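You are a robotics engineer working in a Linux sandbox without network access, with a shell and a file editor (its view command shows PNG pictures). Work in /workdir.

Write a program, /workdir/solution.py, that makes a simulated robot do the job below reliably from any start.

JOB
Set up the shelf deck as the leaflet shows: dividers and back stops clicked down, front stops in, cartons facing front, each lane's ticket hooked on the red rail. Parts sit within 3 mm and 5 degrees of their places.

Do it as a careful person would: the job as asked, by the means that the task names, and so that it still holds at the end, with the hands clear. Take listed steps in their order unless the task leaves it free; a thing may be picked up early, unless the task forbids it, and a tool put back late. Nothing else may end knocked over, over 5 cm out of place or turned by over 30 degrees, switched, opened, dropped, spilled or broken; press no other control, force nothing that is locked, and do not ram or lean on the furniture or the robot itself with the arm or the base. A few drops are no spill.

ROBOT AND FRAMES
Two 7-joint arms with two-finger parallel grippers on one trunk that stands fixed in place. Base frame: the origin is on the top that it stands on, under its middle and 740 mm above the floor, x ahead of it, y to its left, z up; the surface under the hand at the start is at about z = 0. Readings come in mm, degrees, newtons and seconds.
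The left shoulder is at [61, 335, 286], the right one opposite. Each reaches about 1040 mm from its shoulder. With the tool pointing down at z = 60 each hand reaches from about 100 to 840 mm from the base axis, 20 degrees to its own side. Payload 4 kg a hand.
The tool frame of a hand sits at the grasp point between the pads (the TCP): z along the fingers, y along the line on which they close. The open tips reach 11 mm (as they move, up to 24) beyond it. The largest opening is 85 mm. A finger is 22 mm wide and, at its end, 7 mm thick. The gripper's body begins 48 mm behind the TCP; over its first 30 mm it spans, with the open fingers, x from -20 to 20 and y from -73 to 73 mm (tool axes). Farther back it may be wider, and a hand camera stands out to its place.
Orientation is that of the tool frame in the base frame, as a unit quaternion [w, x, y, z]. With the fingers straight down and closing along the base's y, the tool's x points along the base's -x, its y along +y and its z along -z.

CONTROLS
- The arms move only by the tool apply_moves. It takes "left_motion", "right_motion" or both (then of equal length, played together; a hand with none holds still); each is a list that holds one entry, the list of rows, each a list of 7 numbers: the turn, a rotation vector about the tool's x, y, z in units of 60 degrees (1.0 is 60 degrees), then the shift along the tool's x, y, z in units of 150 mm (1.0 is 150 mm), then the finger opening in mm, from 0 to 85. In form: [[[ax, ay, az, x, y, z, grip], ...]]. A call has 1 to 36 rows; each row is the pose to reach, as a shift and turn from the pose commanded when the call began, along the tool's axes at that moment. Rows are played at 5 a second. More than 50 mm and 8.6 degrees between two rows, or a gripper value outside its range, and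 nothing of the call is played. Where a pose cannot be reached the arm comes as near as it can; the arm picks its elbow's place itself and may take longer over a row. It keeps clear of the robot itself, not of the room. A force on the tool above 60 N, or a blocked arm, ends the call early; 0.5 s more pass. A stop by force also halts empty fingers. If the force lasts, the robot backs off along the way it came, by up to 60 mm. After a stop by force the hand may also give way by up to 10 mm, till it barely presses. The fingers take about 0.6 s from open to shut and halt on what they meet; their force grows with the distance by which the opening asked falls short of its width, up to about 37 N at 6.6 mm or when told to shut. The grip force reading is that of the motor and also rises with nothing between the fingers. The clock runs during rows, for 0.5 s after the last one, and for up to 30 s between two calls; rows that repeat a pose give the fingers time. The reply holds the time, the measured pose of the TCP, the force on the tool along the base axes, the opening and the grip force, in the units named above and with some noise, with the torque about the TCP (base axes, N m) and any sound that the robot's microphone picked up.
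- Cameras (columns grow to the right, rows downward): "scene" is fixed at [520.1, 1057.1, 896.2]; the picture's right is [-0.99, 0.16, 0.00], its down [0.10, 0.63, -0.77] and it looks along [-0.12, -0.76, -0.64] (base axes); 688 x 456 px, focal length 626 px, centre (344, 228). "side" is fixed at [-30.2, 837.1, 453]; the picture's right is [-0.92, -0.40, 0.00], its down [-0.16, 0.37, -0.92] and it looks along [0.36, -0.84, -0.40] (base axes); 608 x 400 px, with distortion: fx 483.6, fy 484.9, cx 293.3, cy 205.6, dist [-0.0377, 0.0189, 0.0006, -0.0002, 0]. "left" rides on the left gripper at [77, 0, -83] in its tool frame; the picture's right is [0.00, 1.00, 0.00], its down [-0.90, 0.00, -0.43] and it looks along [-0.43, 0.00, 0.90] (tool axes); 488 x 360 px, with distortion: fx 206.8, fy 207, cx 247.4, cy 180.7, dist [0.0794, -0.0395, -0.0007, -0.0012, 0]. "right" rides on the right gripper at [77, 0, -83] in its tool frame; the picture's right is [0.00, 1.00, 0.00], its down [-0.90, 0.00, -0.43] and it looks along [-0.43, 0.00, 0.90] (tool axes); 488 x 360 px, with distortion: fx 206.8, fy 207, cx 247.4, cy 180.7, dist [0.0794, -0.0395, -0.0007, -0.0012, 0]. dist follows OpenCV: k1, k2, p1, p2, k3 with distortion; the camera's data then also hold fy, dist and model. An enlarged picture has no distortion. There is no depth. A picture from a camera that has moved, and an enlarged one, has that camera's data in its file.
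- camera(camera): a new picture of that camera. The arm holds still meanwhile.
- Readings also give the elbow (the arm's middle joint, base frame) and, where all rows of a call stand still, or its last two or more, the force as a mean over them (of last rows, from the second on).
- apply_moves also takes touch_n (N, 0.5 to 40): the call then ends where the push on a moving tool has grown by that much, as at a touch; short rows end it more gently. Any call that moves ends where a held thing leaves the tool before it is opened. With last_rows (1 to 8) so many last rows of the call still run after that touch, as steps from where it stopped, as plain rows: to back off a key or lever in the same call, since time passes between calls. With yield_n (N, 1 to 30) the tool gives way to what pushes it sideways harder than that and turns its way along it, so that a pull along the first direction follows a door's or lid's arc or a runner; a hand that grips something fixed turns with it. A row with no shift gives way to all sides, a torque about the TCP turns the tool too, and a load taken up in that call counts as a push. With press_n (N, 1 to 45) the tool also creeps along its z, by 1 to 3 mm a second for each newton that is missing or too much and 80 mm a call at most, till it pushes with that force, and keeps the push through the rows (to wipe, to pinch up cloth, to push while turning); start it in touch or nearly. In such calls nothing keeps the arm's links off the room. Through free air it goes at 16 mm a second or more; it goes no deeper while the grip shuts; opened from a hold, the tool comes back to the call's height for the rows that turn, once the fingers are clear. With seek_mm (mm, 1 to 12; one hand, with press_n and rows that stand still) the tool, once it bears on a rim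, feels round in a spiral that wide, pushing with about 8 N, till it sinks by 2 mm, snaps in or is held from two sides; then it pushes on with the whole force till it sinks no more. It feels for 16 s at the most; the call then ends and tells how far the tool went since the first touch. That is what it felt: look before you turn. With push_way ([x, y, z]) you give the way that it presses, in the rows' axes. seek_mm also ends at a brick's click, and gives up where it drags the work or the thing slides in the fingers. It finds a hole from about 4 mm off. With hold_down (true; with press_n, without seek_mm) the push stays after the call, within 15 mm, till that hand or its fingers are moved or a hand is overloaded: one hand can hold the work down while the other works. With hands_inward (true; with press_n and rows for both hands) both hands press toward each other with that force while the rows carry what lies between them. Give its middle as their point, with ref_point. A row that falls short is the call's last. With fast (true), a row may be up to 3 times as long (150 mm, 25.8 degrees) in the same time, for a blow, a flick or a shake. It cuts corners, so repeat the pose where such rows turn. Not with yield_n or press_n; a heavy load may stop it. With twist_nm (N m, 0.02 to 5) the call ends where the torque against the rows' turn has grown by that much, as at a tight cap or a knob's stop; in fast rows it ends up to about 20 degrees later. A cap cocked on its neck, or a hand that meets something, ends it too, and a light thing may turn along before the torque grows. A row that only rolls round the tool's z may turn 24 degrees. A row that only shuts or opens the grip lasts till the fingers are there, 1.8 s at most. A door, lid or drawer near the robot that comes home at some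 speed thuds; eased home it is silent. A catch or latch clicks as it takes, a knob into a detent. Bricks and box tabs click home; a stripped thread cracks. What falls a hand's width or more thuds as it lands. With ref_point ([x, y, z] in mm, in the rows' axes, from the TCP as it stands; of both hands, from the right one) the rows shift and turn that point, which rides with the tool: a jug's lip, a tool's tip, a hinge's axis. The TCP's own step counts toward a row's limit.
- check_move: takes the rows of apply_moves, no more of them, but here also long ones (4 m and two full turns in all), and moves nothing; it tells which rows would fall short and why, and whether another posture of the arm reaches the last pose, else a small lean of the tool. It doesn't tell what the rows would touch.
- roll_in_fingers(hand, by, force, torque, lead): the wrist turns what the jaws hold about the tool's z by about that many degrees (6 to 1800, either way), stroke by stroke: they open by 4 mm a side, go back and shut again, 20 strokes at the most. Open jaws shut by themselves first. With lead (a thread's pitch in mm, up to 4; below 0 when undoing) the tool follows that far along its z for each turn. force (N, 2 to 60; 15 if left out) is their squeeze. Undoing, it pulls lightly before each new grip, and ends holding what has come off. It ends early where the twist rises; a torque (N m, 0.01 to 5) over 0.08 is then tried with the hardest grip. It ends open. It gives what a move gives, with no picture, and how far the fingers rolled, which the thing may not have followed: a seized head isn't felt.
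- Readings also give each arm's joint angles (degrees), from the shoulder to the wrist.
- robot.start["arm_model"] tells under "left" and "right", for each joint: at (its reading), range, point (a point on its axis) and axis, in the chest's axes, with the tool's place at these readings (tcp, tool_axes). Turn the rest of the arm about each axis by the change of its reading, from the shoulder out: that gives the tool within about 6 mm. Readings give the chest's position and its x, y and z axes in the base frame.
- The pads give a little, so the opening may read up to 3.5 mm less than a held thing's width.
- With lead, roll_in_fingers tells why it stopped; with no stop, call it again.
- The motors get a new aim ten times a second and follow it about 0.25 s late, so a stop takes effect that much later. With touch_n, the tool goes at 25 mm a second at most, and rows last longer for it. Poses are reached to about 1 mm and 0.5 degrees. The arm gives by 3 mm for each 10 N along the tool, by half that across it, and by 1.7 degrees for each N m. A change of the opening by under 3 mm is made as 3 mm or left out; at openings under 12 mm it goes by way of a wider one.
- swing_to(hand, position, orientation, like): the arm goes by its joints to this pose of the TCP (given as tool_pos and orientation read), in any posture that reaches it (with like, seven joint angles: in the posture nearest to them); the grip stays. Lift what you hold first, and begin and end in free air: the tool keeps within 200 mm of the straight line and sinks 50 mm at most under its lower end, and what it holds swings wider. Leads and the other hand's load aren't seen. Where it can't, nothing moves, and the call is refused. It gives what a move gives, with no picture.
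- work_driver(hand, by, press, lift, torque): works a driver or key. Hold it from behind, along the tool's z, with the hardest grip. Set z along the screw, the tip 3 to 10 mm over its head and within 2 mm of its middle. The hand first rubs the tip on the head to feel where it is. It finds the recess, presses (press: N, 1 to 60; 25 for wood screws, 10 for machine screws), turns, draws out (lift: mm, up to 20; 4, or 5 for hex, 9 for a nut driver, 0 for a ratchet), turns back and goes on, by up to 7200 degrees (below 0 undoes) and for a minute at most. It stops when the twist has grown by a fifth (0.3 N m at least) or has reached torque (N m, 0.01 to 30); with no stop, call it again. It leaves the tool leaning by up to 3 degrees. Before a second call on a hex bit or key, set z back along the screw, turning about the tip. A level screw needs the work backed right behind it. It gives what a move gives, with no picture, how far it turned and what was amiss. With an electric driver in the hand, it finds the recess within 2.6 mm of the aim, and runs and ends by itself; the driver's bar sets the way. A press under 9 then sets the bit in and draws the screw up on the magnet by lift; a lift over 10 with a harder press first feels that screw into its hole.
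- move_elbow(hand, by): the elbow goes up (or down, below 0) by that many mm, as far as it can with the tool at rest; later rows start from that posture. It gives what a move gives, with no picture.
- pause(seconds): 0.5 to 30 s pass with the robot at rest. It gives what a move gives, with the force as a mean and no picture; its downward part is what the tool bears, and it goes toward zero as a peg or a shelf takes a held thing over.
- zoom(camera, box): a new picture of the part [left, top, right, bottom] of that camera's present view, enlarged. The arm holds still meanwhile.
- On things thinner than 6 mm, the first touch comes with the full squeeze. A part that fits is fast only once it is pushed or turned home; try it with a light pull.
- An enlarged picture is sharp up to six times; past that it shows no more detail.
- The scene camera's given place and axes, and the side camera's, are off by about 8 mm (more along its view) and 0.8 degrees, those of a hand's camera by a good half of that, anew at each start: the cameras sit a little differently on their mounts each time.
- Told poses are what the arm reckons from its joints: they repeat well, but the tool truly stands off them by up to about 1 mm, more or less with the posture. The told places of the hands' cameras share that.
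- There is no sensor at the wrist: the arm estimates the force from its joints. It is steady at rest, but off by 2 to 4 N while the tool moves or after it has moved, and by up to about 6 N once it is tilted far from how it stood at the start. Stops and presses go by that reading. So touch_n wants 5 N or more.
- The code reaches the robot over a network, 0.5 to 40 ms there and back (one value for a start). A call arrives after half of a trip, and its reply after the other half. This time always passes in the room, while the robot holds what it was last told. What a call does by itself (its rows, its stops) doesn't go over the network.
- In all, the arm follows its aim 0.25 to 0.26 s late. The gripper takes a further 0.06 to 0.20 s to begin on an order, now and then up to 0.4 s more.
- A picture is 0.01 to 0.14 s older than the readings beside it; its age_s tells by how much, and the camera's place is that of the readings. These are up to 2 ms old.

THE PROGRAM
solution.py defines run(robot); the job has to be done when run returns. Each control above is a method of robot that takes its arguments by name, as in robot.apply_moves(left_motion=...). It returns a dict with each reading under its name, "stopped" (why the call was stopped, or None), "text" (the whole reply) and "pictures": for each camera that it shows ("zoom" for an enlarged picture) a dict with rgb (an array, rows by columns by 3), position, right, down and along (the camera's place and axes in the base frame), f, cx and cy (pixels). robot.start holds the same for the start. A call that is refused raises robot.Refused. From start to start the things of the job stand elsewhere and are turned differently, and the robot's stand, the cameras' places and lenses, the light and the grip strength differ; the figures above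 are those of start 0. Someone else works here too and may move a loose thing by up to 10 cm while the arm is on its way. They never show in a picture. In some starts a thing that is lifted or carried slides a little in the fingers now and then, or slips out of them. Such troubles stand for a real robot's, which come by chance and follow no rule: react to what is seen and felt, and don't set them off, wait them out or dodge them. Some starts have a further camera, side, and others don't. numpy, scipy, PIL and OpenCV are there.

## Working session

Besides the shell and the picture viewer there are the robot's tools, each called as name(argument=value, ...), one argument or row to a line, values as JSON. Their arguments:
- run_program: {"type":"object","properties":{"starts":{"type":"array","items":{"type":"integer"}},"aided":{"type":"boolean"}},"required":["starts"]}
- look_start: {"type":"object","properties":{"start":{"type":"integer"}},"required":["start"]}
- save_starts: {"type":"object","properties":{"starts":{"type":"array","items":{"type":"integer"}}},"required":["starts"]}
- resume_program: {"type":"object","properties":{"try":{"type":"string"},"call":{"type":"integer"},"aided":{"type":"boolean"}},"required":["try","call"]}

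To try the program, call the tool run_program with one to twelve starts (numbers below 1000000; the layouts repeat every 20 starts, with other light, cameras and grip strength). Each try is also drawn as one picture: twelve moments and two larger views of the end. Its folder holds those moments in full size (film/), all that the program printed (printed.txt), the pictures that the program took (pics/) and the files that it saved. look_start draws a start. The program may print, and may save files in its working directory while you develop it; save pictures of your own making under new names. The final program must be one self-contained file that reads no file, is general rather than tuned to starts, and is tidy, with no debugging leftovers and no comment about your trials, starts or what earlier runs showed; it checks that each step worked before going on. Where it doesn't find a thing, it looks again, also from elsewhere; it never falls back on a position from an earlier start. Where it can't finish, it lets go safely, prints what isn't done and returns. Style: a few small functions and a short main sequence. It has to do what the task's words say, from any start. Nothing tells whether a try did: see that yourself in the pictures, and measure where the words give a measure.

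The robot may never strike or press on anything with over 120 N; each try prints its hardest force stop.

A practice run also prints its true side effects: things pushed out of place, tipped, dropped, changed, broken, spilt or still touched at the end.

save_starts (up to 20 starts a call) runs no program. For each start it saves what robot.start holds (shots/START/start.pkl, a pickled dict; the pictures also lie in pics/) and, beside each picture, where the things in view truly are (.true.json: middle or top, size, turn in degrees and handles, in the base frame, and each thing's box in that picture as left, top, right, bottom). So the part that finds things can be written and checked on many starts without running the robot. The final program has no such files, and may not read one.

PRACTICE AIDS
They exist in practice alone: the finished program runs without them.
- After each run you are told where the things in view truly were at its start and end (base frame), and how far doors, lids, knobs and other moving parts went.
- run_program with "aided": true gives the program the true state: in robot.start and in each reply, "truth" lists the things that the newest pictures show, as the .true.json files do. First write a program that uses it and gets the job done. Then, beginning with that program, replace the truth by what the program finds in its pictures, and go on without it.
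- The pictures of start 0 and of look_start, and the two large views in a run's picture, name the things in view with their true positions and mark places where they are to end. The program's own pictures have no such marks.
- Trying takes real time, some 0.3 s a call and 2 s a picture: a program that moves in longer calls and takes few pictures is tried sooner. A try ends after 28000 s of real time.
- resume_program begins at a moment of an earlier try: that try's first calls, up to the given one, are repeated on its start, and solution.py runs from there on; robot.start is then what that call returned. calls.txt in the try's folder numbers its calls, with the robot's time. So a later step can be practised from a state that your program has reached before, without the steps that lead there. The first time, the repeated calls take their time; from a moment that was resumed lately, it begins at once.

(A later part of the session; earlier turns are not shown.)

run_program(
  starts=[61,62,64,67,68,69,73,75,76,78],
)

```text
start 61: the program ran to its end; ended at 1895 s after 1279 calls; force stops 0; side effects: none; picture: runs/028_start61/film.png
truly, at the start (base frame, mm): front stop middle [225.0, -63.0, 28.0], turned -58.0 degrees; serum carton middle [406.0, -243.0, 50.0], turned -102.0 degrees; serum carton middle [566.0, -106.0, 50.0], turned -111.0 degrees; price ticket middle [131.0, -68.0, 39.0], turned -89.0 degrees; front stop middle [266.0, -129.0, 28.0], turned -58.0 degrees; serum carton middle [413.0, 6.0, 50.0], turned -93.0 degrees; serum carton middle [470.0, -204.0, 50.0], turned -68.0 degrees; price ticket middle [133.0, -146.0, 39.0], turned -89.0 degrees; front stop middle [307.0, -195.0, 28.0], turned -58.0 degrees; serum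 carton middle [406.0, -81.0, 50.0], turned -73.0 degrees; serum carton middle [485.0, 11.0, 50.0], turned -91.0 degrees; price ticket middle [129.0, 10.0, 39.0], turned -89.0 degrees; lane divider middle [274.0, 327.0, 29.0], turned -81.0 degrees; lane divider middle [258.0, 390.0, 29.0], turned -94.0 degrees; lane divider middle [304.0, 448.0, 29.0], turned -99.0 degrees; lane divider middle [300.0, 517.0, 29.0], turned -84.0 degrees
truly, at the end (base frame, mm): front stop middle [405.0, -17.0, 102.0], turned 1.0 degrees; serum carton middle [292.0, 411.0, 50.0], turned 179.0 degrees; serum carton middle [566.0, -106.0, 50.0], turned -111.0 degrees; price ticket middle [131.0, -68.0, 39.0], turned -89.0 degrees; front stop middle [291.0, 234.0, 45.0], turned -90.0 degrees; serum carton middle [413.0, 6.0, 50.0], turned -93.0 degrees; serum carton middle [473.0, 530.0, 50.0], turned 0.0 degrees; price ticket middle [133.0, -146.0, 39.0], turned -89.0 degrees; front stop middle [385.0, -291.0, 2.0], turned 80.0 degrees; serum carton middle [406.0, -81.0, 50.0], turned -73.0 degrees; serum carton middle [485.0, 11.0, 50.0], turned -91.0 degrees; price ticket middle [129.0, 10.0, 39.0], turned -89.0 degrees; lane divider middle [353.0, 202.0, 63.0], turned -90.0 degrees; lane divider middle [353.0, 138.0, 63.0], turned -90.0 degrees; lane divider middle [353.0, 74.0, 63.0], turned -90.0 degrees; lane divider middle [353.0, 266.0, 63.0], turned -90.0 degrees
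Stopped, as the left arm was held up. Not done: front stop, front stop, pink carton, blue carton, green carton, pink carton, blue carton, green carton, pink ticket, blue ticket, green ticket

start 62: the program ran to its end; ended at 1703 s after 1160 calls; force stops 0; side effects: none; picture: runs/028_start62/film.png
truly, at the start (base frame, mm): front stop middle [292.0, -139.0, 28.0], turned -82.0 degrees; serum carton middle [380.0, -343.0, 50.0], turned -80.0 degrees; serum carton middle [598.0, -152.0, 50.0], turned -119.0 degrees; price ticket middle [175.0, -136.0, 39.0], turned -101.0 degrees; front stop middle [303.0, -217.0, 28.0], turned -82.0 degrees; serum carton middle [403.0, -123.0, 50.0], turned -103.0 degrees; serum carton middle [586.0, -256.0, 50.0], turned -82.0 degrees; price ticket middle [159.0, -212.0, 39.0], turned -101.0 degrees; front stop middle [313.0, -294.0, 28.0], turned -82.0 degrees; serum carton middle [501.0, -212.0, 50.0], turned -66.0 degrees; serum carton middle [516.0, -64.0, 50.0], turned -95.0 degrees; price ticket middle [190.0, -60.0, 39.0], turned -101.0 degrees; lane divider middle [222.0, 251.0, 29.0], turned -82.0 degrees; lane divider middle [284.0, 302.0, 29.0], turned -89.0 degrees; lane divider middle [281.0, 352.0, 29.0], turned -80.0 degrees; lane divider middle [306.0, 435.0, 29.0], turned -99.0 degrees
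truly, at the end (base frame, mm): front stop middle [291.0, 134.0, 45.0], turned -90.0 degrees; serum carton middle [380.0, -343.0, 50.0], turned -80.0 degrees; serum carton middle [598.0, -152.0, 50.0], turned -119.0 degrees; price ticket middle [175.0, -136.0, 39.0], turned -101.0 degrees; front stop middle [383.0, 310.0, 2.0], turned -90.0 degrees; serum carton middle [403.0, -123.0, 50.0], turned -103.0 degrees; serum carton middle [586.0, -256.0, 50.0], turned -82.0 degrees; price ticket middle [159.0, -212.0, 39.0], turned -101.0 degrees; front stop middle [292.0, 70.0, 45.0], turned -90.0 degrees; serum carton middle [501.0, -212.0, 50.0], turned -66.0 degrees; serum carton middle [516.0, -64.0, 50.0], turned -95.0 degrees; price ticket middle [190.0, -60.0, 39.0], turned -101.0 degrees; lane divider middle [353.0, 38.0, 63.0], turned -90.0 degrees; lane divider middle [353.0, 166.0, 63.0], turned -90.0 degrees; lane divider middle [353.0, 102.0, 63.0], turned -90.0 degrees; lane divider middle [353.0, -26.0, 63.0], turned 90.0 degrees
Stopped, as the hands cannot meet to pass the front stop. Not done: front stop, pink carton, blue carton, green carton, pink carton, blue carton, green carton, pink ticket, blue ticket, green ticket

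start 64: the program ran to its end; ended at 2422 s after 1666 calls; force stops 0; side effects: none; picture: runs/028_start64/film.png
truly, at the start (base frame, mm): front stop middle [318.0, -139.0, 28.0], turned -80.0 degrees; serum carton middle [413.0, -283.0, 50.0], turned -83.0 degrees; serum carton middle [552.0, -223.0, 50.0], turned -112.0 degrees; price ticket middle [197.0, -196.0, 39.0], turned -104.0 degrees; front stop middle [331.0, -216.0, 28.0], turned -80.0 degrees; serum carton middle [422.0, -121.0, 50.0], turned -90.0 degrees; serum carton middle [470.0, -252.0, 50.0], turned -92.0 degrees; price ticket middle [178.0, -271.0, 39.0], turned -104.0 degrees; front stop middle [345.0, -293.0, 28.0], turned -80.0 degrees; serum carton middle [410.0, -205.0, 50.0], turned -86.0 degrees; serum carton middle [486.0, -80.0, 50.0], turned -93.0 degrees; price ticket middle [216.0, -120.0, 39.0], turned -104.0 degrees; lane divider middle [271.0, 239.0, 29.0], turned -96.0 degrees; lane divider middle [250.0, 293.0, 29.0], turned -96.0 degrees; lane divider middle [316.0, 348.0, 29.0], turned -96.0 degrees; lane divider middle [290.0, 443.0, 29.0], turned -75.0 degrees
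truly, at the end (base frame, mm): front stop middle [290.0, 134.0, 45.0], turned -90.0 degrees; serum carton middle [309.0, 135.0, 84.0], turned -90.0 degrees; serum carton middle [347.0, 134.0, 84.0], turned -90.0 degrees; price ticket middle [197.0, -196.0, 39.0], turned -104.0 degrees; front stop middle [291.0, 6.0, 45.0], turned 90.0 degrees; serum carton middle [346.0, 69.0, 84.0], turned -90.0 degrees; serum carton middle [477.0, 2.0, 17.0], turned -5.0 degrees; price ticket middle [178.0, -271.0, 39.0], turned -104.0 degrees; front stop middle [291.0, 70.0, 45.0], turned -90.0 degrees; serum carton middle [347.0, 6.0, 84.0], turned -91.0 degrees; serum carton middle [311.0, 6.0, 84.0], turned -91.0 degrees; price ticket middle [216.0, -120.0, 39.0], turned -104.0 degrees; lane divider middle [353.0, 102.0, 63.0], turned -90.0 degrees; lane divider middle [353.0, 38.0, 63.0], turned -90.0 degrees; lane divider middle [353.0, 166.0, 63.0], turned -90.0 degrees; lane divider middle [353.0, -26.0, 63.0], turned -90.0 degrees
Stopped, as there is no way to bring the carton to its place. Not done: green carton, pink ticket, blue ticket, green ticket

start 67: the program ran to its end; ended at 2668 s after 1743 calls; force stops 0; side effects: none; picture: runs/028_start67/film.png
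truly, at the start (base frame, mm): front stop middle [273.0, -34.0, 28.0], turned -100.0 degrees; serum carton middle [345.0, -116.0, 50.0], turned -101.0 degrees; serum carton middle [572.0, -105.0, 50.0], turned -100.0 degrees; price ticket middle [127.0, 12.0, 39.0], turned -86.0 degrees; front stop middle [259.0, -111.0, 28.0], turned -100.0 degrees; serum carton middle [376.0, 1.0, 50.0], turned -76.0 degrees; serum carton middle [453.0, -183.0, 50.0], turned -105.0 degrees; price ticket middle [133.0, -65.0, 39.0], turned -86.0 degrees; front stop middle [245.0, -188.0, 28.0], turned -100.0 degrees; serum carton middle [434.0, 10.0, 50.0], turned -90.0 degrees; serum carton middle [435.0, -74.0, 50.0], turned -90.0 degrees; price ticket middle [121.0, 90.0, 39.0], turned -86.0 degrees; lane divider middle [320.0, 356.0, 29.0], turned -91.0 degrees; lane divider middle [298.0, 399.0, 29.0], turned -90.0 degrees; lane divider middle [345.0, 459.0, 29.0], turned -93.0 degrees; lane divider middle [317.0, 527.0, 29.0], turned -72.0 degrees
truly, at the end (base frame, mm): front stop middle [200.0, 176.0, 2.0], turned 17.0 degrees; serum carton middle [345.0, -116.0, 50.0], turned -101.0 degrees; serum carton middle [472.0, 531.0, 50.0], turned -90.0 degrees; price ticket middle [127.0, 12.0, 39.0], turned -86.0 degrees; front stop middle [292.0, 170.0, 45.0], turned 90.0 degrees; serum carton middle [383.0, 410.0, 50.0], turned -90.0 degrees; serum carton middle [453.0, -183.0, 50.0], turned -105.0 degrees; price ticket middle [133.0, -65.0, 39.0], turned -86.0 degrees; front stop middle [291.0, 234.0, 45.0], turned -90.0 degrees; serum carton middle [262.0, 410.0, 50.0], turned 0.0 degrees; serum carton middle [233.0, 531.0, 50.0], turned 0.0 degrees; price ticket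 middle [121.0, 90.0, 39.0], turned -86.0 degrees; lane divider middle [353.0, 74.0, 63.0], turned -90.0 degrees; lane divider middle [353.0, 138.0, 63.0], turned -90.0 degrees; lane divider middle [353.0, 202.0, 63.0], turned -90.0 degrees; lane divider middle [353.0, 266.0, 63.0], turned -90.0 degrees
Stopped, as there is no way to bring the front stop to its place. Not done: front stop, pink carton, blue carton, green carton, pink carton, blue carton, green carton, pink ticket, blue ticket, green ticket

start 68: the program ran to its end; ended at 2392 s after 1671 calls; force stops 0; side effects: none; picture: runs/028_start68/film.png
truly, at the start (base frame, mm): front stop middle [298.0, -153.0, 28.0], turned -85.0 degrees; serum carton middle [385.0, -332.0, 50.0], turned -98.0 degrees; serum carton middle [576.0, -191.0, 50.0], turned -72.0 degrees; price ticket middle [226.0, -189.0, 39.0], turned -84.0 degrees; front stop middle [305.0, -231.0, 28.0], turned -85.0 degrees; serum carton middle [377.0, -98.0, 50.0], turned -90.0 degrees; serum carton middle [510.0, -333.0, 50.0], turned -121.0 degrees; price ticket middle [234.0, -266.0, 39.0], turned -84.0 degrees; front stop middle [313.0, -309.0, 28.0], turned -85.0 degrees; serum carton middle [432.0, -207.0, 50.0], turned -66.0 degrees; serum carton middle [482.0, -127.0, 50.0], turned -55.0 degrees; price ticket middle [217.0, -111.0, 39.0], turned -84.0 degrees; lane divider middle [202.0, 235.0, 29.0], turned -71.0 degrees; lane divider middle [347.0, 305.0, 29.0], turned -94.0 degrees; lane divider middle [291.0, 355.0, 29.0], turned -84.0 degrees; lane divider middle [303.0, 417.0, 29.0], turned -83.0 degrees
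truly, at the end (base frame, mm): serum carton middle [347.0, 133.0, 84.0], turned -90.0 degrees; serum carton middle [311.0, 135.0, 84.0], turned -90.0 degrees; price ticket middle [269.0, 135.0, 43.0], turned -90.0 degrees; front stop middle [291.0, 70.0, 45.0], turned 90.0 degrees; serum carton middle [347.0, 69.0, 84.0], turned -89.0 degrees; serum carton middle [313.0, 68.0, 84.0], turned -90.0 degrees; price ticket middle [268.0, 69.0, 43.0], turned -90.0 degrees; front stop middle [291.0, 6.0, 45.0], turned -90.0 degrees; serum carton middle [312.0, 6.0, 84.0], turned -89.0 degrees; serum carton middle [347.0, 6.0, 84.0], turned -90.0 degrees; price ticket middle [269.0, 4.0, 43.0], turned -90.0 degrees; lane divider middle [353.0, -26.0, 63.0], turned 90.0 degrees; lane divider middle [353.0, 166.0, 63.0], turned -90.0 degrees; lane divider middle [353.0, 38.0, 63.0], turned -90.0 degrees; lane divider middle [353.0, 102.0, 63.0], turned -90.0 degrees; back stop middle [386.0, 134.0, 71.0], turned -90.0 degrees

start 69: the program ran to its end; ended at 1469 s after 1055 calls; force stops 0; side effects: none; picture: runs/028_start69/film.png
truly, at the start (base frame, mm): front stop middle [308.0, -136.0, 28.0], turned -95.0 degrees; serum carton middle [426.0, -272.0, 50.0], turned -90.0 degrees; serum carton middle [544.0, -159.0, 50.0], turned -70.0 degrees; price ticket middle [194.0, -143.0, 39.0], turned -70.0 degrees; front stop middle [301.0, -214.0, 28.0], turned -95.0 degrees; serum carton middle [488.0, 15.0, 50.0], turned -92.0 degrees; serum carton middle [483.0, -316.0, 50.0], turned -102.0 degrees; price ticket middle [220.0, -216.0, 39.0], turned -70.0 degrees; front stop middle [294.0, -291.0, 28.0], turned -95.0 degrees; serum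 carton middle [464.0, -185.0, 50.0], turned 166.0 degrees; serum carton middle [416.0, -110.0, 50.0], turned -76.0 degrees; price ticket middle [167.0, -70.0, 39.0], turned -70.0 degrees; lane divider middle [295.0, 220.0, 29.0], turned -88.0 degrees; lane divider middle [328.0, 287.0, 29.0], turned -87.0 degrees; lane divider middle [230.0, 325.0, 29.0], turned -90.0 degrees; lane divider middle [312.0, 418.0, 29.0], turned -93.0 degrees
truly, at the end (base frame, mm): front stop middle [291.0, 6.0, 45.0], turned 90.0 degrees; serum carton middle [347.0, 134.0, 84.0], turned -90.0 degrees; serum carton middle [311.0, 134.0, 84.0], turned -90.0 degrees; price ticket middle [269.0, 133.0, 43.0], turned -90.0 degrees; front stop middle [291.0, 134.0, 45.0], turned -91.0 degrees; serum carton middle [347.0, 69.0, 84.0], turned -90.0 degrees; serum carton middle [311.0, 71.0, 84.0], turned -90.0 degrees; price ticket middle [269.0, 69.0, 43.0], turned -90.0 degrees; front stop middle [291.0, 70.0, 45.0], turned -90.0 degrees; serum carton middle [312.0, 5.0, 84.0], turned -90.0 degrees; serum carton middle [347.0, 6.0, 84.0], turned -90.0 degrees; price ticket middle [269.0, 5.0, 43.0], turned -90.0 degrees; lane divider middle [353.0, -26.0, 63.0], turned -90.0 degrees; lane divider middle [353.0, 102.0, 63.0], turned -90.0 degrees; lane divider middle [353.0, 38.0, 63.0], turned -90.0 degrees; lane divider middle [353.0, 166.0, 63.0], turned -90.0 degrees

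start 73: the program ran to its end; ended at 1861 s after 1360 calls; force stops 0; side effects: none; picture: runs/028_start73/film.png
truly, at the start (base frame, mm): front stop middle [313.0, -142.0, 28.0], turned -88.0 degrees; serum carton middle [411.0, -324.0, 50.0], turned -120.0 degrees; serum carton middle [577.0, -177.0, 50.0], turned -71.0 degrees; price ticket middle [215.0, -216.0, 39.0], turned -94.0 degrees; front stop middle [316.0, -220.0, 28.0], turned -88.0 degrees; serum carton middle [428.0, -96.0, 50.0], turned -95.0 degrees; serum carton middle [494.0, -211.0, 50.0], turned -80.0 degrees; price ticket middle [208.0, -293.0, 39.0], turned -94.0 degrees; front stop middle [319.0, -298.0, 28.0], turned -88.0 degrees; serum carton middle [391.0, -186.0, 50.0], turned -94.0 degrees; serum carton middle [485.0, -115.0, 50.0], turned -89.0 degrees; price ticket middle [221.0, -138.0, 39.0], turned -94.0 degrees; lane divider middle [215.0, 247.0, 29.0], turned -79.0 degrees; lane divider middle [333.0, 313.0, 29.0], turned -89.0 degrees; lane divider middle [285.0, 359.0, 29.0], turned -89.0 degrees; lane divider middle [298.0, 409.0, 29.0], turned -84.0 degrees
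truly, at the end (base frame, mm): front stop middle [291.0, 134.0, 45.0], turned -90.0 degrees; serum carton middle [311.0, 134.0, 84.0], turned -90.0 degrees; serum carton middle [347.0, 135.0, 84.0], turned -90.0 degrees; price ticket middle [268.0, 133.0, 43.0], turned -90.0 degrees; front stop middle [291.0, 7.0, 45.0], turned -90.0 degrees; serum carton middle [347.0, 70.0, 84.0], turned -90.0 degrees; serum carton middle [311.0, 69.0, 84.0], turned -89.0 degrees; price ticket middle [269.0, 70.0, 43.0], turned -90.0 degrees; front stop middle [291.0, 71.0, 45.0], turned 90.0 degrees; serum carton middle [311.0, 6.0, 84.0], turned -90.0 degrees; serum carton middle [346.0, 6.0, 84.0], turned -90.0 degrees; price ticket middle [268.0, 5.0, 43.0], turned -90.0 degrees; lane divider middle [353.0, -26.0, 63.0], turned -90.0 degrees; lane divider middle [353.0, 166.0, 63.0], turned -90.0 degrees; lane divider middle [353.0, 38.0, 63.0], turned -90.0 degrees; lane divider middle [353.0, 102.0, 63.0], turned -90.0 degrees

start 75: the program ran to its end; ended at 1197 s after 788 calls; force stops 0; side effects: none; picture: runs/028_start75/film.png
truly, at the start (base frame, mm): front stop middle [279.0, -37.0, 28.0], turned -96.0 degrees; serum carton middle [358.0, -206.0, 50.0], turned -96.0 degrees; serum carton middle [574.0, -107.0, 50.0], turned -127.0 degrees; price ticket middle [141.0, 13.0, 39.0], turned -121.0 degrees; front stop middle [271.0, -115.0, 28.0], turned -96.0 degrees; serum carton middle [349.0, -36.0, 50.0], turned -76.0 degrees; serum carton middle [489.0, -177.0, 50.0], turned -91.0 degrees; front stop middle [263.0, -192.0, 28.0], turned -96.0 degrees; serum carton middle [419.0, -34.0, 50.0], turned -60.0 degrees; serum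 carton middle [505.0, -61.0, 50.0], turned -103.0 degrees; price ticket middle [181.0, 80.0, 39.0], turned -121.0 degrees; lane divider middle [242.0, 322.0, 29.0], turned -95.0 degrees; lane divider middle [330.0, 373.0, 29.0], turned -93.0 degrees; lane divider middle [171.0, 440.0, 29.0], turned -97.0 degrees; lane divider middle [265.0, 518.0, 29.0], turned -76.0 degrees; back stop middle [447.0, 331.0, 37.0], turned -84.0 degrees
truly, at the end (base frame, mm): front stop middle [290.0, 171.0, 45.0], turned 90.0 degrees; serum carton middle [358.0, -206.0, 50.0], turned -96.0 degrees; serum carton middle [574.0, -107.0, 50.0], turned -127.0 degrees; price ticket middle [141.0, 13.0, 39.0], turned -121.0 degrees; front stop middle [298.0, 25.0, 2.0], turned -10.0 degrees; serum carton middle [349.0, -36.0, 50.0], turned -76.0 degrees; serum carton middle [489.0, -177.0, 50.0], turned -91.0 degrees; price ticket middle [100.0, -54.0, 39.0], turned -121.0 degrees; front stop middle [291.0, 234.0, 45.0], turned -90.0 degrees; serum carton middle [419.0, -34.0, 50.0], turned -60.0 degrees; serum carton middle [505.0, -61.0, 50.0], turned -103.0 degrees; price ticket middle [181.0, 80.0, 39.0], turned -121.0 degrees; lane divider middle [353.0, 138.0, 63.0], turned -90.0 degrees; lane divider middle [353.0, 266.0, 63.0], turned -90.0 degrees; lane divider middle [353.0, 74.0, 63.0], turned -90.0 degrees; lane divider middle [353.0, 202.0, 63.0], turned -90.0 degrees
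Stopped, as a front stop is not where it was. Not done: front stop, pink carton, blue carton, green carton, pink carton, blue carton, green carton, pink ticket, blue ticket, green ticket

start 76: the program ran to its end; ended at 1683 s after 1122 calls; force stops 0; side effects: none; picture: runs/028_start76/film.png
truly, at the start (base frame, mm): front stop middle [299.0, -119.0, 28.0], turned -91.0 degrees; serum carton middle [372.0, -328.0, 50.0], turned -120.0 degrees; serum carton middle [563.0, -206.0, 50.0], turned -61.0 degrees; price ticket middle [188.0, -197.0, 39.0], turned -66.0 degrees; front stop middle [298.0, -197.0, 28.0], turned -91.0 degrees; serum carton middle [396.0, -99.0, 50.0], turned -104.0 degrees; serum carton middle [596.0, -285.0, 50.0], turned -94.0 degrees; price ticket middle [220.0, -268.0, 39.0], turned -66.0 degrees; front stop middle [298.0, -275.0, 28.0], turned -91.0 degrees; serum carton middle [489.0, -213.0, 50.0], turned -77.0 degrees; serum carton middle [402.0, -185.0, 50.0], turned -74.0 degrees; price ticket middle [157.0, -125.0, 39.0], turned -66.0 degrees; lane divider middle [325.0, 237.0, 29.0], turned -112.0 degrees; lane divider middle [339.0, 310.0, 29.0], turned -90.0 degrees; lane divider middle [276.0, 356.0, 29.0], turned -97.0 degrees; lane divider middle [309.0, 436.0, 29.0], turned -69.0 degrees
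truly, at the end (base frame, mm): front stop middle [349.0, -187.0, 2.0], turned -4.0 degrees; serum carton middle [372.0, -328.0, 50.0], turned -120.0 degrees; serum carton middle [563.0, -206.0, 50.0], turned -61.0 degrees; price ticket middle [188.0, -197.0, 39.0], turned -66.0 degrees; front stop middle [292.0, 70.0, 45.0], turned -90.0 degrees; serum carton middle [396.0, -99.0, 50.0], turned -104.0 degrees; serum carton middle [596.0, -285.0, 50.0], turned -94.0 degrees; price ticket middle [220.0, -268.0, 39.0], turned -66.0 degrees; front stop middle [291.0, 134.0, 45.0], turned -90.0 degrees; serum carton middle [489.0, -213.0, 50.0], turned -77.0 degrees; serum carton middle [382.0, 310.0, 50.0], turned 0.0 degrees; price ticket middle [157.0, -125.0, 39.0], turned -66.0 degrees; lane divider middle [353.0, 166.0, 63.0], turned -90.0 degrees; lane divider middle [353.0, 102.0, 63.0], turned -90.0 degrees; lane divider middle [353.0, 38.0, 63.0], turned 90.0 degrees; lane divider middle [353.0, -26.0, 63.0], turned 90.0 degrees
Stopped, as there is no way to bring the front stop to its place. Not done: front stop, pink carton, blue carton, green carton, pink carton, blue carton, green carton, pink ticket, blue ticket, green ticket

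start 78: the program ran to its end; ended at 1501 s after 1119 calls; force stops 0; side effects: none; picture: runs/028_start78/film.png
truly, at the start (base frame, mm): front stop middle [290.0, -121.0, 28.0], turned -109.0 degrees; serum carton middle [379.0, -290.0, 50.0], turned -99.0 degrees; serum carton middle [531.0, -88.0, 50.0], turned -127.0 degrees; price ticket middle [116.0, -54.0, 39.0], turned -84.0 degrees; front stop middle [264.0, -194.0, 28.0], turned -109.0 degrees; serum carton middle [371.0, -62.0, 50.0], turned -79.0 degrees; serum carton middle [429.0, -211.0, 50.0], turned -116.0 degrees; price ticket middle [124.0, -132.0, 39.0], turned -84.0 degrees; front stop middle [239.0, -268.0, 28.0], turned -109.0 degrees; serum carton middle [365.0, -161.0, 50.0], turned -86.0 degrees; serum carton middle [539.0, 2.0, 50.0], turned -92.0 degrees; price ticket middle [107.0, 24.0, 39.0], turned -84.0 degrees; lane divider middle [203.0, 273.0, 29.0], turned -86.0 degrees; lane divider middle [269.0, 345.0, 29.0], turned -95.0 degrees; lane divider middle [221.0, 391.0, 29.0], turned -83.0 degrees; lane divider middle [245.0, 455.0, 29.0], turned -109.0 degrees
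truly, at the end (base frame, mm): serum carton middle [261.0, 183.0, 84.0], turned -90.0 degrees; serum carton middle [295.0, 184.0, 84.0], turned -90.0 degrees; price ticket middle [218.0, 184.0, 43.0], turned -90.0 degrees; front stop middle [241.0, 120.0, 45.0], turned -90.0 degrees; serum carton middle [297.0, 120.0, 84.0], turned -90.0 degrees; serum carton middle [261.0, 121.0, 84.0], turned -89.0 degrees; price ticket middle [218.0, 120.0, 43.0], turned -90.0 degrees; front stop middle [241.0, 56.0, 45.0], turned -90.0 degrees; serum carton middle [296.0, 56.0, 84.0], turned -90.0 degrees; serum carton middle [260.0, 56.0, 84.0], turned -90.0 degrees; price ticket middle [219.0, 56.0, 43.0], turned -90.0 degrees; lane divider middle [303.0, 24.0, 63.0], turned -90.0 degrees; lane divider middle [303.0, 216.0, 63.0], turned -90.0 degrees; lane divider middle [303.0, 88.0, 63.0], turned -90.0 degrees; lane divider middle [303.0, 152.0, 63.0], turned -90.0 degrees; back stop middle [336.0, 184.0, 71.0], turned -90.0 degrees
```

```bash
cd /workdir; python3 dev/ev.py 028 | cut -c1-700
```

```text
== 028_start61 inspect
  divider: c113:L0 DROP(311,413,120) c166:found(293,447,8 p0 r-97) c225:found(257,385,0 p0 r0) L1 ok
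  back stop: c370:L0 DROP(440,432,128) c437:found(358,373,18 p10 r90) L0 ok
  front stop: c518:L2 DROP(266,123,128) c585:found(262,52,-0 p7 r0) L2 ok
  front stop: c611:R2 DROP(307,-196,128) c691:found(408,-295,1 p-90 r-10) ASIDE-carton L6 NOGET ASIDE-carton L6 BLOCKED c784:found(292,411,0 p0 r0) R35H MISS c847:found(408,-295,1 p-90 r-10) R46H MISS c914:found(408,-295,1 p-90 r-10) R51H MISS c972:found(408,-295,1 p-90 r-10) R62H MISS c1039:found(408,-295,1 p-90 r-10) ASIDE-carton L5 BLOCKED c1118:found(473,530,0 p0 r0) ASIDE-front R38H NOMEET ASIDE-front R41H NOMEET ASIDE-front R46H NOMEET ASIDE-front R50H NOMEET ASIDE-front R55H HELDUP ASIDE-front R62H HELDUP **FAILED**
  front stop: ASIDE-front R64H empty **END**
== 028_start62 inspect
  divider: c73:L0 SLIP(307,435,178) c140:found(314,438,8 p0 r97) L0 ok
  back stop: c285:L0 DROP(440,228,121) c352:found(440,436,20 p-90 r50) L0 SLIP(390,315,194) c423:found(367,315,20 p-90 r-5) L0 DROP(349,241,121) c485:found(275,313,18 p10 r-90) L20H ok
  front stop: c686:R2 DROP(296,-54,127) c963:found(494,-52,1 p-90 r2) R2 seek NOTIN R7 ok
  front stop: c1008:L32H NOMEET L24H NOMEET L28H NOMEET L32H NOMEET L36H NOMEET L40H NOMEET L44H NOMEET L49H NOMEET L53H NOMEET L57H NOMEET L63H NOMEET L67H NOMEET L71H NOMEET L75H NOMEET **FAILED**
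  front stop: ASIDE-front L11 **END**
== 028_start64 inspect
  divider: c186:L1 DROP(290,443,120) c244:found(287,442,0 p0 r0) L1 ok
  front stop: c406:R2 DROP(332,-217,128) c474:found(372,-257,13 p59 r-90) R12 DROP(343,-276,128) c536:found(410,-330,1 p-90 r68) R32H MISS c603:found(410,-330,1 p-90 r68) R40H ok
  front stop: ASIDE-carton R10 BLOCKED c724:found(292,310,0 p0 r0) ASIDE-carton L4 DROP(413,-158,132) c791:found(413,-202,0 p0 r0) ASIDE-carton L4 BLOCKED c880:found(472,400,0 p0 r0) ASIDE-carton L10 NOGET ASIDE-carton L11 DROP(357,93,133) c974:found(471,-48,17 p90 r-85) ASIDE-front R63H SLIP(398,22,271) c1061:found(423,-68,1 p-90 r-6) ASIDE-carton L7 DROP(346,99,128) c1182:found(416,7,96 p53 r-126) ASIDE-carton ASIDE-carton L7 BLOCKED c1252:found(231,430,0 p0 r0) ASIDE-carton ASIDE-carton L23 BLOCKED c1335:found(442,230,17 p90 r-90) ASIDE-carton ASIDE-front R28 BLOCKED c1409:found(445,-163,1 p-90 r-90) R24H ok
  carton pink: c1577:L2 NOTIN L14 ok
  carton blue: c1618:L5 NOGET L12 ok
  carton blue: ASIDE-carton BLOCKED ASIDE-carton BLOCKED ASIDE-carton BLOCKED ASIDE-carton BLOCKED ASIDE-carton BLOCKED ASIDE-carton BLOCKED ASIDE-carton BLOCKED ASIDE-carton BLOCKED ASIDE-carton BLOCKED ASIDE-carton BLOCKED ASIDE-carton BLOCKED ASIDE-carton BLOCKED ASIDE-carton BLOCKED ASIDE-carton BLOCKED **FAILED**
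== 028_start67 inspect
  divider: c135:L0 SLIP(322,355,84) HELDUP c206:found(318,352,0 p0 r0) L0 DROP(322,287,120) c260:found(291,399,0 p0 r0) L0 ok
  back stop: c322:L0 DROP(463,329,108) c389:found(480,345,18 p10 r-90) L0 ok
  back stop: c418:L0 DROP(456,404,129) c494:found(390,421,20 p-90 r6) L16 HELDUP L8 ok
  front stop: c576:L2 DROP(279,81,128) c643:found(332,-3,1 p-90 r-56) L2 DROP(279,119,128) c705:found(266,41,1 p-90 r1) L3 ok
  front stop: c731:R25H SLIP(391,-14,268) c797:found(501,7,1 p-90 r90) ASIDE-carton L2 BLOCKED c876:found(382,410,0 p0 r0) ASIDE-carton L3 BLOCKED c952:found(232,530,0 p0 r0) ASIDE-carton L6 BLOCKED c1026:found(262,410,0 p0 r0) ASIDE-carton L9 BLOCKED c1100:found(472,531,0 p0 r0) ASIDE-front ASIDE-front L31 NOGET ASIDE-front ASIDE-front L32 empty MISS c1181:found(501,0,1 p90 r90) ASIDE-front ASIDE-front R32 NOGET ASIDE-front ASIDE-front R37 BLOCKED c1259:found(467,-68,1 p-90 r0) L25H SLIP(437,-46,186) c1332:found(426,10,1 p-90 r-143) ASIDE-front ASIDE-front L28 empty MISS c1394:found(425,9,1 p90 r-37) ASIDE-front ASIDE-front R33 BLOCKED c1472:found(466,-69,1 p-90 r0) L25H seek ok
  front stop: ASIDE-front BLOCKED c1586:found(401,-29,1 p-90 r-55) R24H SLIP(394,-19,191) c1658:found(538,-3,28 p29 r-88) ASIDE-front R56H empty MISS c1738:found(547,22,34 p-24 r90) ASIDE-front BLOCKED ASIDE-front BLOCKED ASIDE-front BLOCKED ASIDE-front BLOCKED ASIDE-front BLOCKED ASIDE-front BLOCKED ASIDE-front BLOCKED ASIDE-front BLOCKED ASIDE-front BLOCKED ASIDE-front BLOCKED ASIDE-front BLOCKED **FAILED**
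== 028_start68 inspect 1.1 1.9 0.8 1.9 0.7 1.4 1.6 0.7 1.0
  divider: c104:L0 DROP(321,301,119) c163:found(284,400,7 p-0 r80) c569:found(292,347,8 p0 r97) R2 DROP(352,102,119) c632:found(281,244,8 p0 r-97) L21H seek ok
  divider: c677:L21H DROP(300,310,140) c734:found(296,350,8 p0 r97) L21H ok
  back stop: c853:L0 SLIP(390,135,203) c920:found(436,313,20 p-90 r-170) L20H ok
  back stop: c973:L20H seek NOTIN R13 ok
  carton pink: c1119:R0 DROP(533,-132,130) c1204:found(603,-184,17 p90 r-15) R2 ok
  carton blue: c1241:R0 DROP(480,-128,129) c1308:found(484,-127,0 p0 r0) R0 ok
  carton green: c1335:R1 DROP(369,-64,155) c1402:found(360,-80,0 p0 r0) R1 ok
== 028_start69 inspect 0.4 1.1 1.2 0.2 1.5 1.2 1.1 1.0 0.4
  divider: c69:L0 DROP(347,195,120) c122:found(302,269,0 p0 r0) L0 ok
  front stop: c328:L2 DROP(305,-97,127) c400:found(394,-210,1 p-90 r-90) R2 seek ok
  front stop: ASIDE-carton L4 BLOCKED c540:found(414,310,0 p0 r0) R32H SLIP(394,-182,163) c606:found(528,-227,1 p-90 r-49) ASIDE-carton L6 BLOCKED c685:found(264,309,0 p0 r0) R24H ok
== 028_start73 inspect 1.0 1.2 0.6 0.4 0.3 0.4 0.9 1.2 0.8
  carton pink: c487:R4 DROP(402,-287,154) c554:found(399,-349,28 p0 r90) R28H NOWAY L14 NOWAY ASIDE-carton L2 BLOCKED c679:found(384,309,0 p0 r0) R8 ok
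  carton blue: c713:R1 DROP(310,6,156) c785:found(370,-68,32 p-44 r90) R30H ok
  ticket pink: c862:L6 MISS c931:found(213,-248,19 p0 r0) ASIDE-ticket L50H NOMEET ASIDE-ticket L32H BLOCKED c1059:found(474,-210,4 p90 r90) R11 ok
  ticket blue: c1086:L5 MISS c1155:found(217,-170,19 p0 r0) L11 NOWAY L21 ok
  ticket green: c1196:L8 DROP(214,-262,154) c1269:found(166,-305,4 p-90 r52) L52H ok
== 028_start75 inspect
  divider: c125:L1 DROP(260,292,120) c183:found(236,322,0 p0 r0) L1 ok
  front stop: c325:L2 DROP(276,2,128) c522:found(242,-144,17 p-89 r-12) L3 ok
  front stop: c553:L7 DROP(285,67,128) c616:found(240,-57,1 p-90 r43) L30H ok
  front stop: c662:L34H NOMEET L24H NOMEET L28H NOMEET L32H NOMEET L36H NOMEET L41H NOMEET L45H NOMEET L49H NOMEET L54H NOMEET L59H NOMEET L63H NOMEET L67H NOMEET L71H NOMEET L75H SLIP(395,11,269) **FAILED**
== 028_start76 inspect
  divider: c101:L0 DROP(352,102,121) c168:found(349,127,34 p0 r0) L0 ok
  divider: c196:L1 DROP(302,251,120) c254:found(281,389,8 p0 r-78) L16 seen0.24 MISS c406:found(310,444,8 p0 r97) L21H ok
  back stop: c533:L0 DROP(448,248,128) c600:found(416,246,20 p-90 r10) L0 ok
  front stop: c696:L1 DROP(297,-10,129) c813:found(556,121,65 p-27 r162) R2 DROP(298,-197,128) c881:found(346,-200,4 p85 r133) R3 NOGET L4 ok
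  front stop: c926:L37H empty MISS c992:found(565,119,79 p18 r-162) ASIDE-carton L4 BLOCKED c1066:found(383,310,0 p0 r0) R28H ok
  front stop: ASIDE-front BLOCKED ASIDE-front BLOCKED ASIDE-front BLOCKED ASIDE-front BLOCKED ASIDE-front BLOCKED ASIDE-front BLOCKED ASIDE-front BLOCKED ASIDE-front BLOCKED ASIDE-front BLOCKED ASIDE-front BLOCKED ASIDE-front BLOCKED ASIDE-front BLOCKED ASIDE-front BLOCKED ASIDE-front BLOCKED **FAILED**
== 028_start78 inspect 0.6 0.9 1.2 0.2 0.7 0.8 1.0 0.7 0.9
  divider: c96:L1 DROP(259,379,121) c154:found(230,459,0 p0 r0) L1 ok
  back stop: c312:L0 DROP(401,339,129) c379:found(369,373,0 p0 r0) L1 ok
  carton pink: c504:L1 DROP(531,-89,129) c576:found(532,-90,0 p0 r0) L1 ok
  carton blue: c709:R10 DROP(328,41,156) c782:found(415,40,12 p48 r-0) L12 ok
  ticket pink: c850:R6 DROP(115,-54,155) c919:found(115,-53,20 p-0 r0) R6 ok
  ticket green: c985:L6 DROP(124,-133,156) c1057:found(124,-131,20 p-0 r-0) L6 ok
```

```bash
cd /workdir; awk '$2 ~ /^c10[0-6][0-9]$/' runs/028_start62/log.txt | cut -c1-250 | head -40; echo; awk '$2 ~ /^c6[6-9][0-9]$/' runs/028_start75/log.txt | cut -c1-250 | head -24
```

```text
2736 c1001 1473.9   touch -0.95 [0.41 -0.42] [0.10 2.10 0.00]
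2746 c1006 1478.4    bearings 2 0.61 [0.15 0.08 -0.02]
2747 c1006 1478.4    anchor left 0.57 1298 [0.02 -0.01 -0.06] [0.80 0.59 -0.26]
2747 c1006 1478.4    anchor right 0.67 1062 [0.20 0.14 -0.08] [-0.01 -0.49 0.09]
2752 c1008 1478.4   sits 0.71 [0.02 1.02 0.35 0.05 0.17 0.48] 1.08 0.51
2754 c1008 1478.4 plan front stop None [494.5 -51.8 1.00 0.00 -90.0 1.94] left total 32.1 w 44 pick [462.5 -52.9 21.6 1.94 0.00 0.00] put [291.0 6.3 74.1 -90.0 0.01 -0.02] HANDOVER crowd 5.1 1.08
2759 c1010 1487.0   go right [340.0 -400.0 330.0] 13 [0.73 0.11] [77.8 13.3] [57.5 -9.8 62.7 106.3 8.8 78.3 3.1] 701.1
2762 c1011 1490.3   unwound right [4.6 -3.4 17.9 105.4 1.00 77.6 13.0]
2764 c1013 1492.7   go right [300.0 -700.0 350.0] 8 [0.76 0.29] [85.4 11.1] [-32.1 19.4 36.7 78.0 -11.3 86.5 22.8] 681.1
2765 c1014 1492.7    check: left hand would fall short: row 15, 16, 17, 18 (row 15: joint 6, 7 at its end (1 is at the shoulder); short by 3.0 mm and 19.0 degrees; another posture of the arm reaches the last pose)
2766 c1015 1492.7    check: left hand would fall short: row 15, 16, 17, 18, 19 (row 15: joint 6, 7 at its end (1 is at the shoulder); short by 2.0 mm and 21.0 degrees; another posture of the arm reaches the last pose)
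2767 c1016 1492.7    check: left hand would fall short: row 15, 16, 17, 18, 19 (row 15: joint 6, 7 at its end (1 is at the shoulder); short by 3.0 mm and 27.0 degrees; another posture of the arm reaches the last pose)
2770 c1018 1495.9   go left [340.0 400.0 330.0] 11 [0.35 0.26] [77.8 -12.6] [5.7 -3.4 18.7 105.4 1.20 77.8 12.6] 706.0
2771 c1019 1497.0   unwound left [5.7 -3.2 18.7 105.2 1.10 77.8 12.6]
2776 c1021 1502.6   go left [462.5 -52.9 148.1] 24 [1.83 0.27] [63.1 -134.4] [29.1 44.2 -27.4 75.8 20.5 64.9 119.7] 590.1
2777 c1023 1502.6   seen 0.97 [-0.02 1.69 -0.01] 0.22
2783 c1025 1510.0   at [0.45 0.77 0.77 0.00 -0.11 -0.02] [-1.60 -0.90 3.1]
2786 c1026 1511.5   grip 44.0 46.8 [-1.50 -2.00 4.5]
2798 c1029 1518.0   go left [393.0 13.8 273.9] 21 [0.70 0.38] [52.2 -82.9] [4.6 15.3 -26.5 105.1 -25.7 48.8 75.8] 693.1
2806 c1032 1522.0   go right [340.0 -400.0 330.0] 8 [1.53 0.20] [77.8 13.1] [-2.10 -2.90 11.4 105.2 0.50 77.8 13.4] 705.9
2808 c1033 1522.8   unwound right [-2.30 -2.90 11.6 105.0 0.40 78.0 13.7]
2812 c1035 1525.1   go right [300.0 -700.0 350.0] 8 [0.53 0.35] [84.8 11.3] [-32.7 18.9 35.5 78.4 -10.7 85.8 22.6] 682.9
2812 c1035 1525.1 TROUBLE the hands cannot meet to pass the front stop
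2812 c1035 1525.1 plan front stop None [393.9 30.8 239.7 90.4 -60.1 -0.51] left total 23.8 w 44 pick [393.8 13.2 273.6 89.8 29.7 -0.29] put [291.0 6.3 74.1 -90.0 0.01 -0.02] HANDOVER crowd 0 1.08
2818 c1037 1527.9   go left [386.1 11.9 273.9] 7 [0.83 0.21] [32.5 -37.9] [17.5 6.3 -21.0 115.2 -16.2 31.8 34.2] 703.8
2826 c1040 1531.8   go right [340.0 -400.0 330.0] 8 [1.71 0.26] [77.9 12.7] [-3.0 -2.90 10.3 104.9 0.70 77.8 13.2] 705.9
2827 c1041 1532.5   unwound right [-3.2 -3.0 10.5 105.1 0.60 77.7 13.5]
2832 c1043 1535.0   go right [300.0 -700.0 350.0] 8 [1.34 0.26] [85.1 11.4] [-31.8 19.6 37.4 78.2 -11.9 86.4 23.4] 680.9
2832 c1043 1535.0 TROUBLE the hands cannot meet to pass the front stop
2834 c1043 1535.0 plan front stop None [377.9 26.8 240.7 120.3 -59.8 -0.62] left total 28.1 w 44 pick [386.4 11.6 274.7 119.6 30.1 -0.36] put [291.0 6.3 74.1 -90.0 0.01 -0.02] HANDOVER crowd 0 1.08
2840 c1045 1538.1   go left [393.1 14.3 270.2] 8 [0.74 0.20] [72.8 -92.0] [-6.5 29.4 -27.9 101.1 -41.7 63.8 83.6] 654.2
2846 c1048 1542.0   go right [340.0 -400.0 330.0] 8 [1.18 0.20] [77.8 13.1] [-1.50 -2.90 12.0 105.2 0.70 77.8 13.5] 705.9
2848 c1049 1542.7   unwound right [-1.50 -2.90 11.9 105.0 0.80 77.9 13.5]
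2852 c1051 1545.2   go right [300.0 -700.0 350.0] 8 [1.89 0.50] [85.3 11.4] [-32.8 19.3 36.2 78.3 -11.3 86.3 22.9] 681.9
2852 c1051 1545.2 TROUBLE the hands cannot meet to pass the front stop
2853 c1051 1545.2 plan front stop None [376.9 22.9 236.4 67.6 -40.0 33.0] left total 32.2 w 44 pick [392.5 14.8 270.3 112.8 39.9 33.0] put [291.0 6.3 74.1 -90.0 0.01 -0.02] HANDOVER crowd 0 1.08
2858 c1053 1547.8   go left [393.0 13.8 273.9] 5 [0.74 0.22] [51.8 -83.0] [5.3 15.0 -25.8 105.5 -26.0 48.4 76.0] 693.1
2867 c1056 1551.8   go right [340.0 -400.0 330.0] 8 [0.93 0.28] [77.7 12.8] [-2.60 -2.90 10.7 105.2 0.80 77.6 13.2] 705.9
2869 c1057 1552.6   unwound right [-2.70 -2.90 10.8 105.0 0.70 77.8 13.4]
2873 c1059 1555.1   go right [300.0 -700.0 350.0] 8 [2.08 0.43] [85.0 11.8] [-32.2 19.6 37.1 78.2 -11.9 86.3 23.6] 680.8

1867 c660 1003.8    bearings 2 0.71 [0.13 -0.05 -0.07]
1868 c660 1003.8    anchor left 0.70 1300 [0.01 -0.04 0.02] [-0.80 -0.01 -0.07]
1869 c660 1003.8    anchor right 0.74 1085 [0.23 -0.15 -0.09] [0.12 -0.07 0.14]
1876 c662 1003.8   sits 0.81 [-0.32 -1.43 0.70 0.15 -0.01 -0.27] 1.62 0.31
1885 c662 1003.8 plan front stop None [242.3 -144.3 17.4 -175.7 -88.9 -12.4] left total 33.6 w 44 pick [273.6 -148.8 38.6 171.9 1.09 -0.24] put [291.1 106.7 74.0 -89.9 0.02 -0.00] HANDOVER crowd 9.4 1.08
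1891 c664 1014.8   go right [340.0 -400.0 330.0] 15 [1.34 0.41] [78.3 13.0] [16.4 -3.6 28.7 105.2 2.10 78.2 11.8] 706.0
1893 c665 1016.4   unwound right [7.4 -3.4 20.6 105.4 1.10 77.7 13.0]
1895 c667 1019.0   go right [300.0 -700.0 350.0] 8 [0.52 0.36] [84.7 11.8] [-27.2 20.3 44.3 78.6 -13.7 86.5 25.4] 678.9
1899 c669 1022.5   go left [273.1 -148.9 148.5] 13 [2.22 0.31] [58.9 58.7] [71.2 36.9 7.8 84.3 -4.3 58.6 -54.4] 621.9
1900 c671 1022.5   seen 0.95 [-0.88 0.14 -0.01] 0.34
1907 c673 1029.5   at [-0.21 0.64 0.42 -0.15 0.06 -0.08] [-1.30 -0.50 -2.10]
1909 c674 1030.8   grip 44.0 50.2 [-1.30 0.90 1.30]
1923 c677 1037.2   go left [393.1 14.1 274.1] 20 [1.36 0.48] [52.0 -82.6] [8.5 14.3 -21.6 105.5 -27.4 49.1 77.0] 693.9
1929 c680 1041.1   go right [340.0 -400.0 330.0] 8 [1.73 0.57] [78.2 13.9] [4.5 -3.1 18.2 104.9 0.40 78.1 13.6] 705.8
1931 c681 1042.2   unwound right [4.7 -3.2 17.9 105.2 1.10 77.8 12.9]
1936 c683 1044.7   go right [300.0 -700.0 350.0] 8 [1.40 0.35] [84.9 12.0] [-31.8 19.6 37.2 78.3 -11.5 86.3 23.3] 681.0
1936 c683 1044.7 TROUBLE the hands cannot meet to pass the front stop
1937 c683 1044.7 plan front stop None [392.9 30.9 241.0 90.3 -60.1 -0.60] left total 23.9 w 44 pick [392.7 13.9 275.3 89.7 29.7 -0.34] put [291.1 106.7 74.0 -89.9 0.02 -0.00] HANDOVER crowd 0 1.08
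1944 c685 1047.5   go left [386.0 12.2 274.1] 7 [0.61 0.48] [32.4 -37.4] [21.4 6.1 -16.9 115.2 -16.4 31.8 34.6] 704.1
1951 c688 1051.5   go right [340.0 -400.0 330.0] 8 [1.30 0.47] [77.5 13.3] [-1.70 -3.1 11.9 105.1 0.60 77.4 13.4] 706.1
1953 c689 1052.2   unwound right [-1.70 -3.2 11.8 105.4 0.60 77.3 13.3]
1958 c691 1054.8   go right [300.0 -700.0 350.0] 8 [1.28 0.62] [85.4 11.8] [-32.7 19.7 35.9 77.5 -10.9 86.8 22.8] 681.0
1958 c691 1054.8 TROUBLE the hands cannot meet to pass the front stop
1959 c691 1054.8 plan front stop None [377.8 26.3 239.7 121.1 -59.9 -1.55] left total 28.3 w 44 pick [385.8 11.4 274.0 119.4 30.0 -0.90] put [291.1 106.7 74.0 -89.9 0.02 -0.00] HANDOVER crowd 0 1.08
```

```bash
cd /workdir; awk '$2 ~ /^c(78[4-9]|79[0-9]|80[0-9]|84[7-9]|85[0-9]|86[0-9])$/' runs/028_start61/log.txt | grep -v 'option\|check\|likely' | cut -c1-250 | head -40
```

```text
1989 c784 1107.7   sighting 0.74 [292.1 411.0 0.07 -90.9 -0.11 0.12]
1989 c784 1107.7 FOUND AGAIN carton [292.0 411.1 0.00 -90.9 0.00 0.00] 0.74
1993 c784 1107.7 plan front stop None [407.8 -295.0 1.00 0.00 -90.0 -9.7] right total 34.6 w 44 pick [394.0 -292.7 21.6 170.3 -0.00 0.00] put [290.9 170.1 74.1 90.0 -0.01 -0.01] HANDOVER crowd 11.8 1.08
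2008 c786 1125.7   go right [394.0 -292.7 147.8] 12 [0.57 0.43] [42.7 -18.0] [13.7 16.9 8.9 120.6 -3.4 42.8 -12.7] 688.0
2009 c788 1125.7   seen 0.85 [-0.32 0.08 -0.03] 0.03
2012 c790 1129.1   at [0.90 -0.47 -105.7 0.24 0.08 0.00] [0.50 -1.20 -1.00]
2015 c793 1132.7 TROUBLE a front stop is not where it was
2019 c795 1136.5   go right [357.5 -338.3 216.7] 15 [1.47 0.08] [55.8 -120.0] [24.2 5.3 28.0 119.8 -2.50 55.7 -114.9] 704.1
2022 c799 1139.1   go right [412.1 -338.3 216.7] 9 [0.38 0.37] [56.8 -60.6] [16.1 12.0 20.2 111.7 -4.1 56.9 -54.0] 697.0
2026 c803 1141.8   go right [439.4 -291.1 216.7] 9 [0.80 0.44] [57.4 -6.1] [11.8 14.9 7.7 107.1 -2.60 57.5 -2.60] 692.1
2029 c807 1144.4   go right [412.1 -243.8 216.7] 9 [0.34 0.26] [56.8 45.7] [9.1 13.2 -5.1 109.5 1.00 56.8 45.3] 695.9
2211 c847 1207.1   sighting 0.64 [407.7 -295.0 2.25 -173.9 -88.8 164.3]
2211 c847 1207.1 FOUND AGAIN front stop [407.7 -295.0 1.00 0.00 -90.0 -9.6] 0.64
2215 c847 1207.1 plan front stop None [407.7 -295.0 1.00 0.00 -90.0 -9.6] right total 45.8 w 44 pick [393.9 -292.7 21.6 -9.6 0.00 0.00] put [290.9 170.1 74.1 90.0 -0.01 -0.01] HANDOVER crowd 11.8 1.08
2230 c849 1226.6   go right [393.9 -292.7 147.8] 11 [0.60 0.26] [42.3 163.5] [-44.2 40.4 -76.5 119.0 46.7 59.7 114.0] 610.0
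2231 c851 1226.6   seen 0.97 [0.04 -0.11 -0.03] 0.25
2234 c853 1230.0   at [-0.39 1.21 -105.0 0.26 0.32 -0.20] [1.30 -1.00 0.10]
2237 c856 1233.7 TROUBLE a front stop is not where it was
2247 c864 1239.4   go right [340.0 -400.0 330.0] 23 [0.97 0.38] [77.8 12.7] [-71.1 -2.60 -53.8 103.6 -1.80 77.8 17.7] 706.2
2250 c865 1243.4   unwound right [-8.2 -2.70 5.6 105.0 0.60 77.6 13.6]
2253 c867 1247.5   go right [357.8 -338.4 216.7] 17 [1.47 0.32] [56.0 -119.8] [-0.70 5.5 0.80 119.0 0.20 56.0 -118.6] 705.0
```

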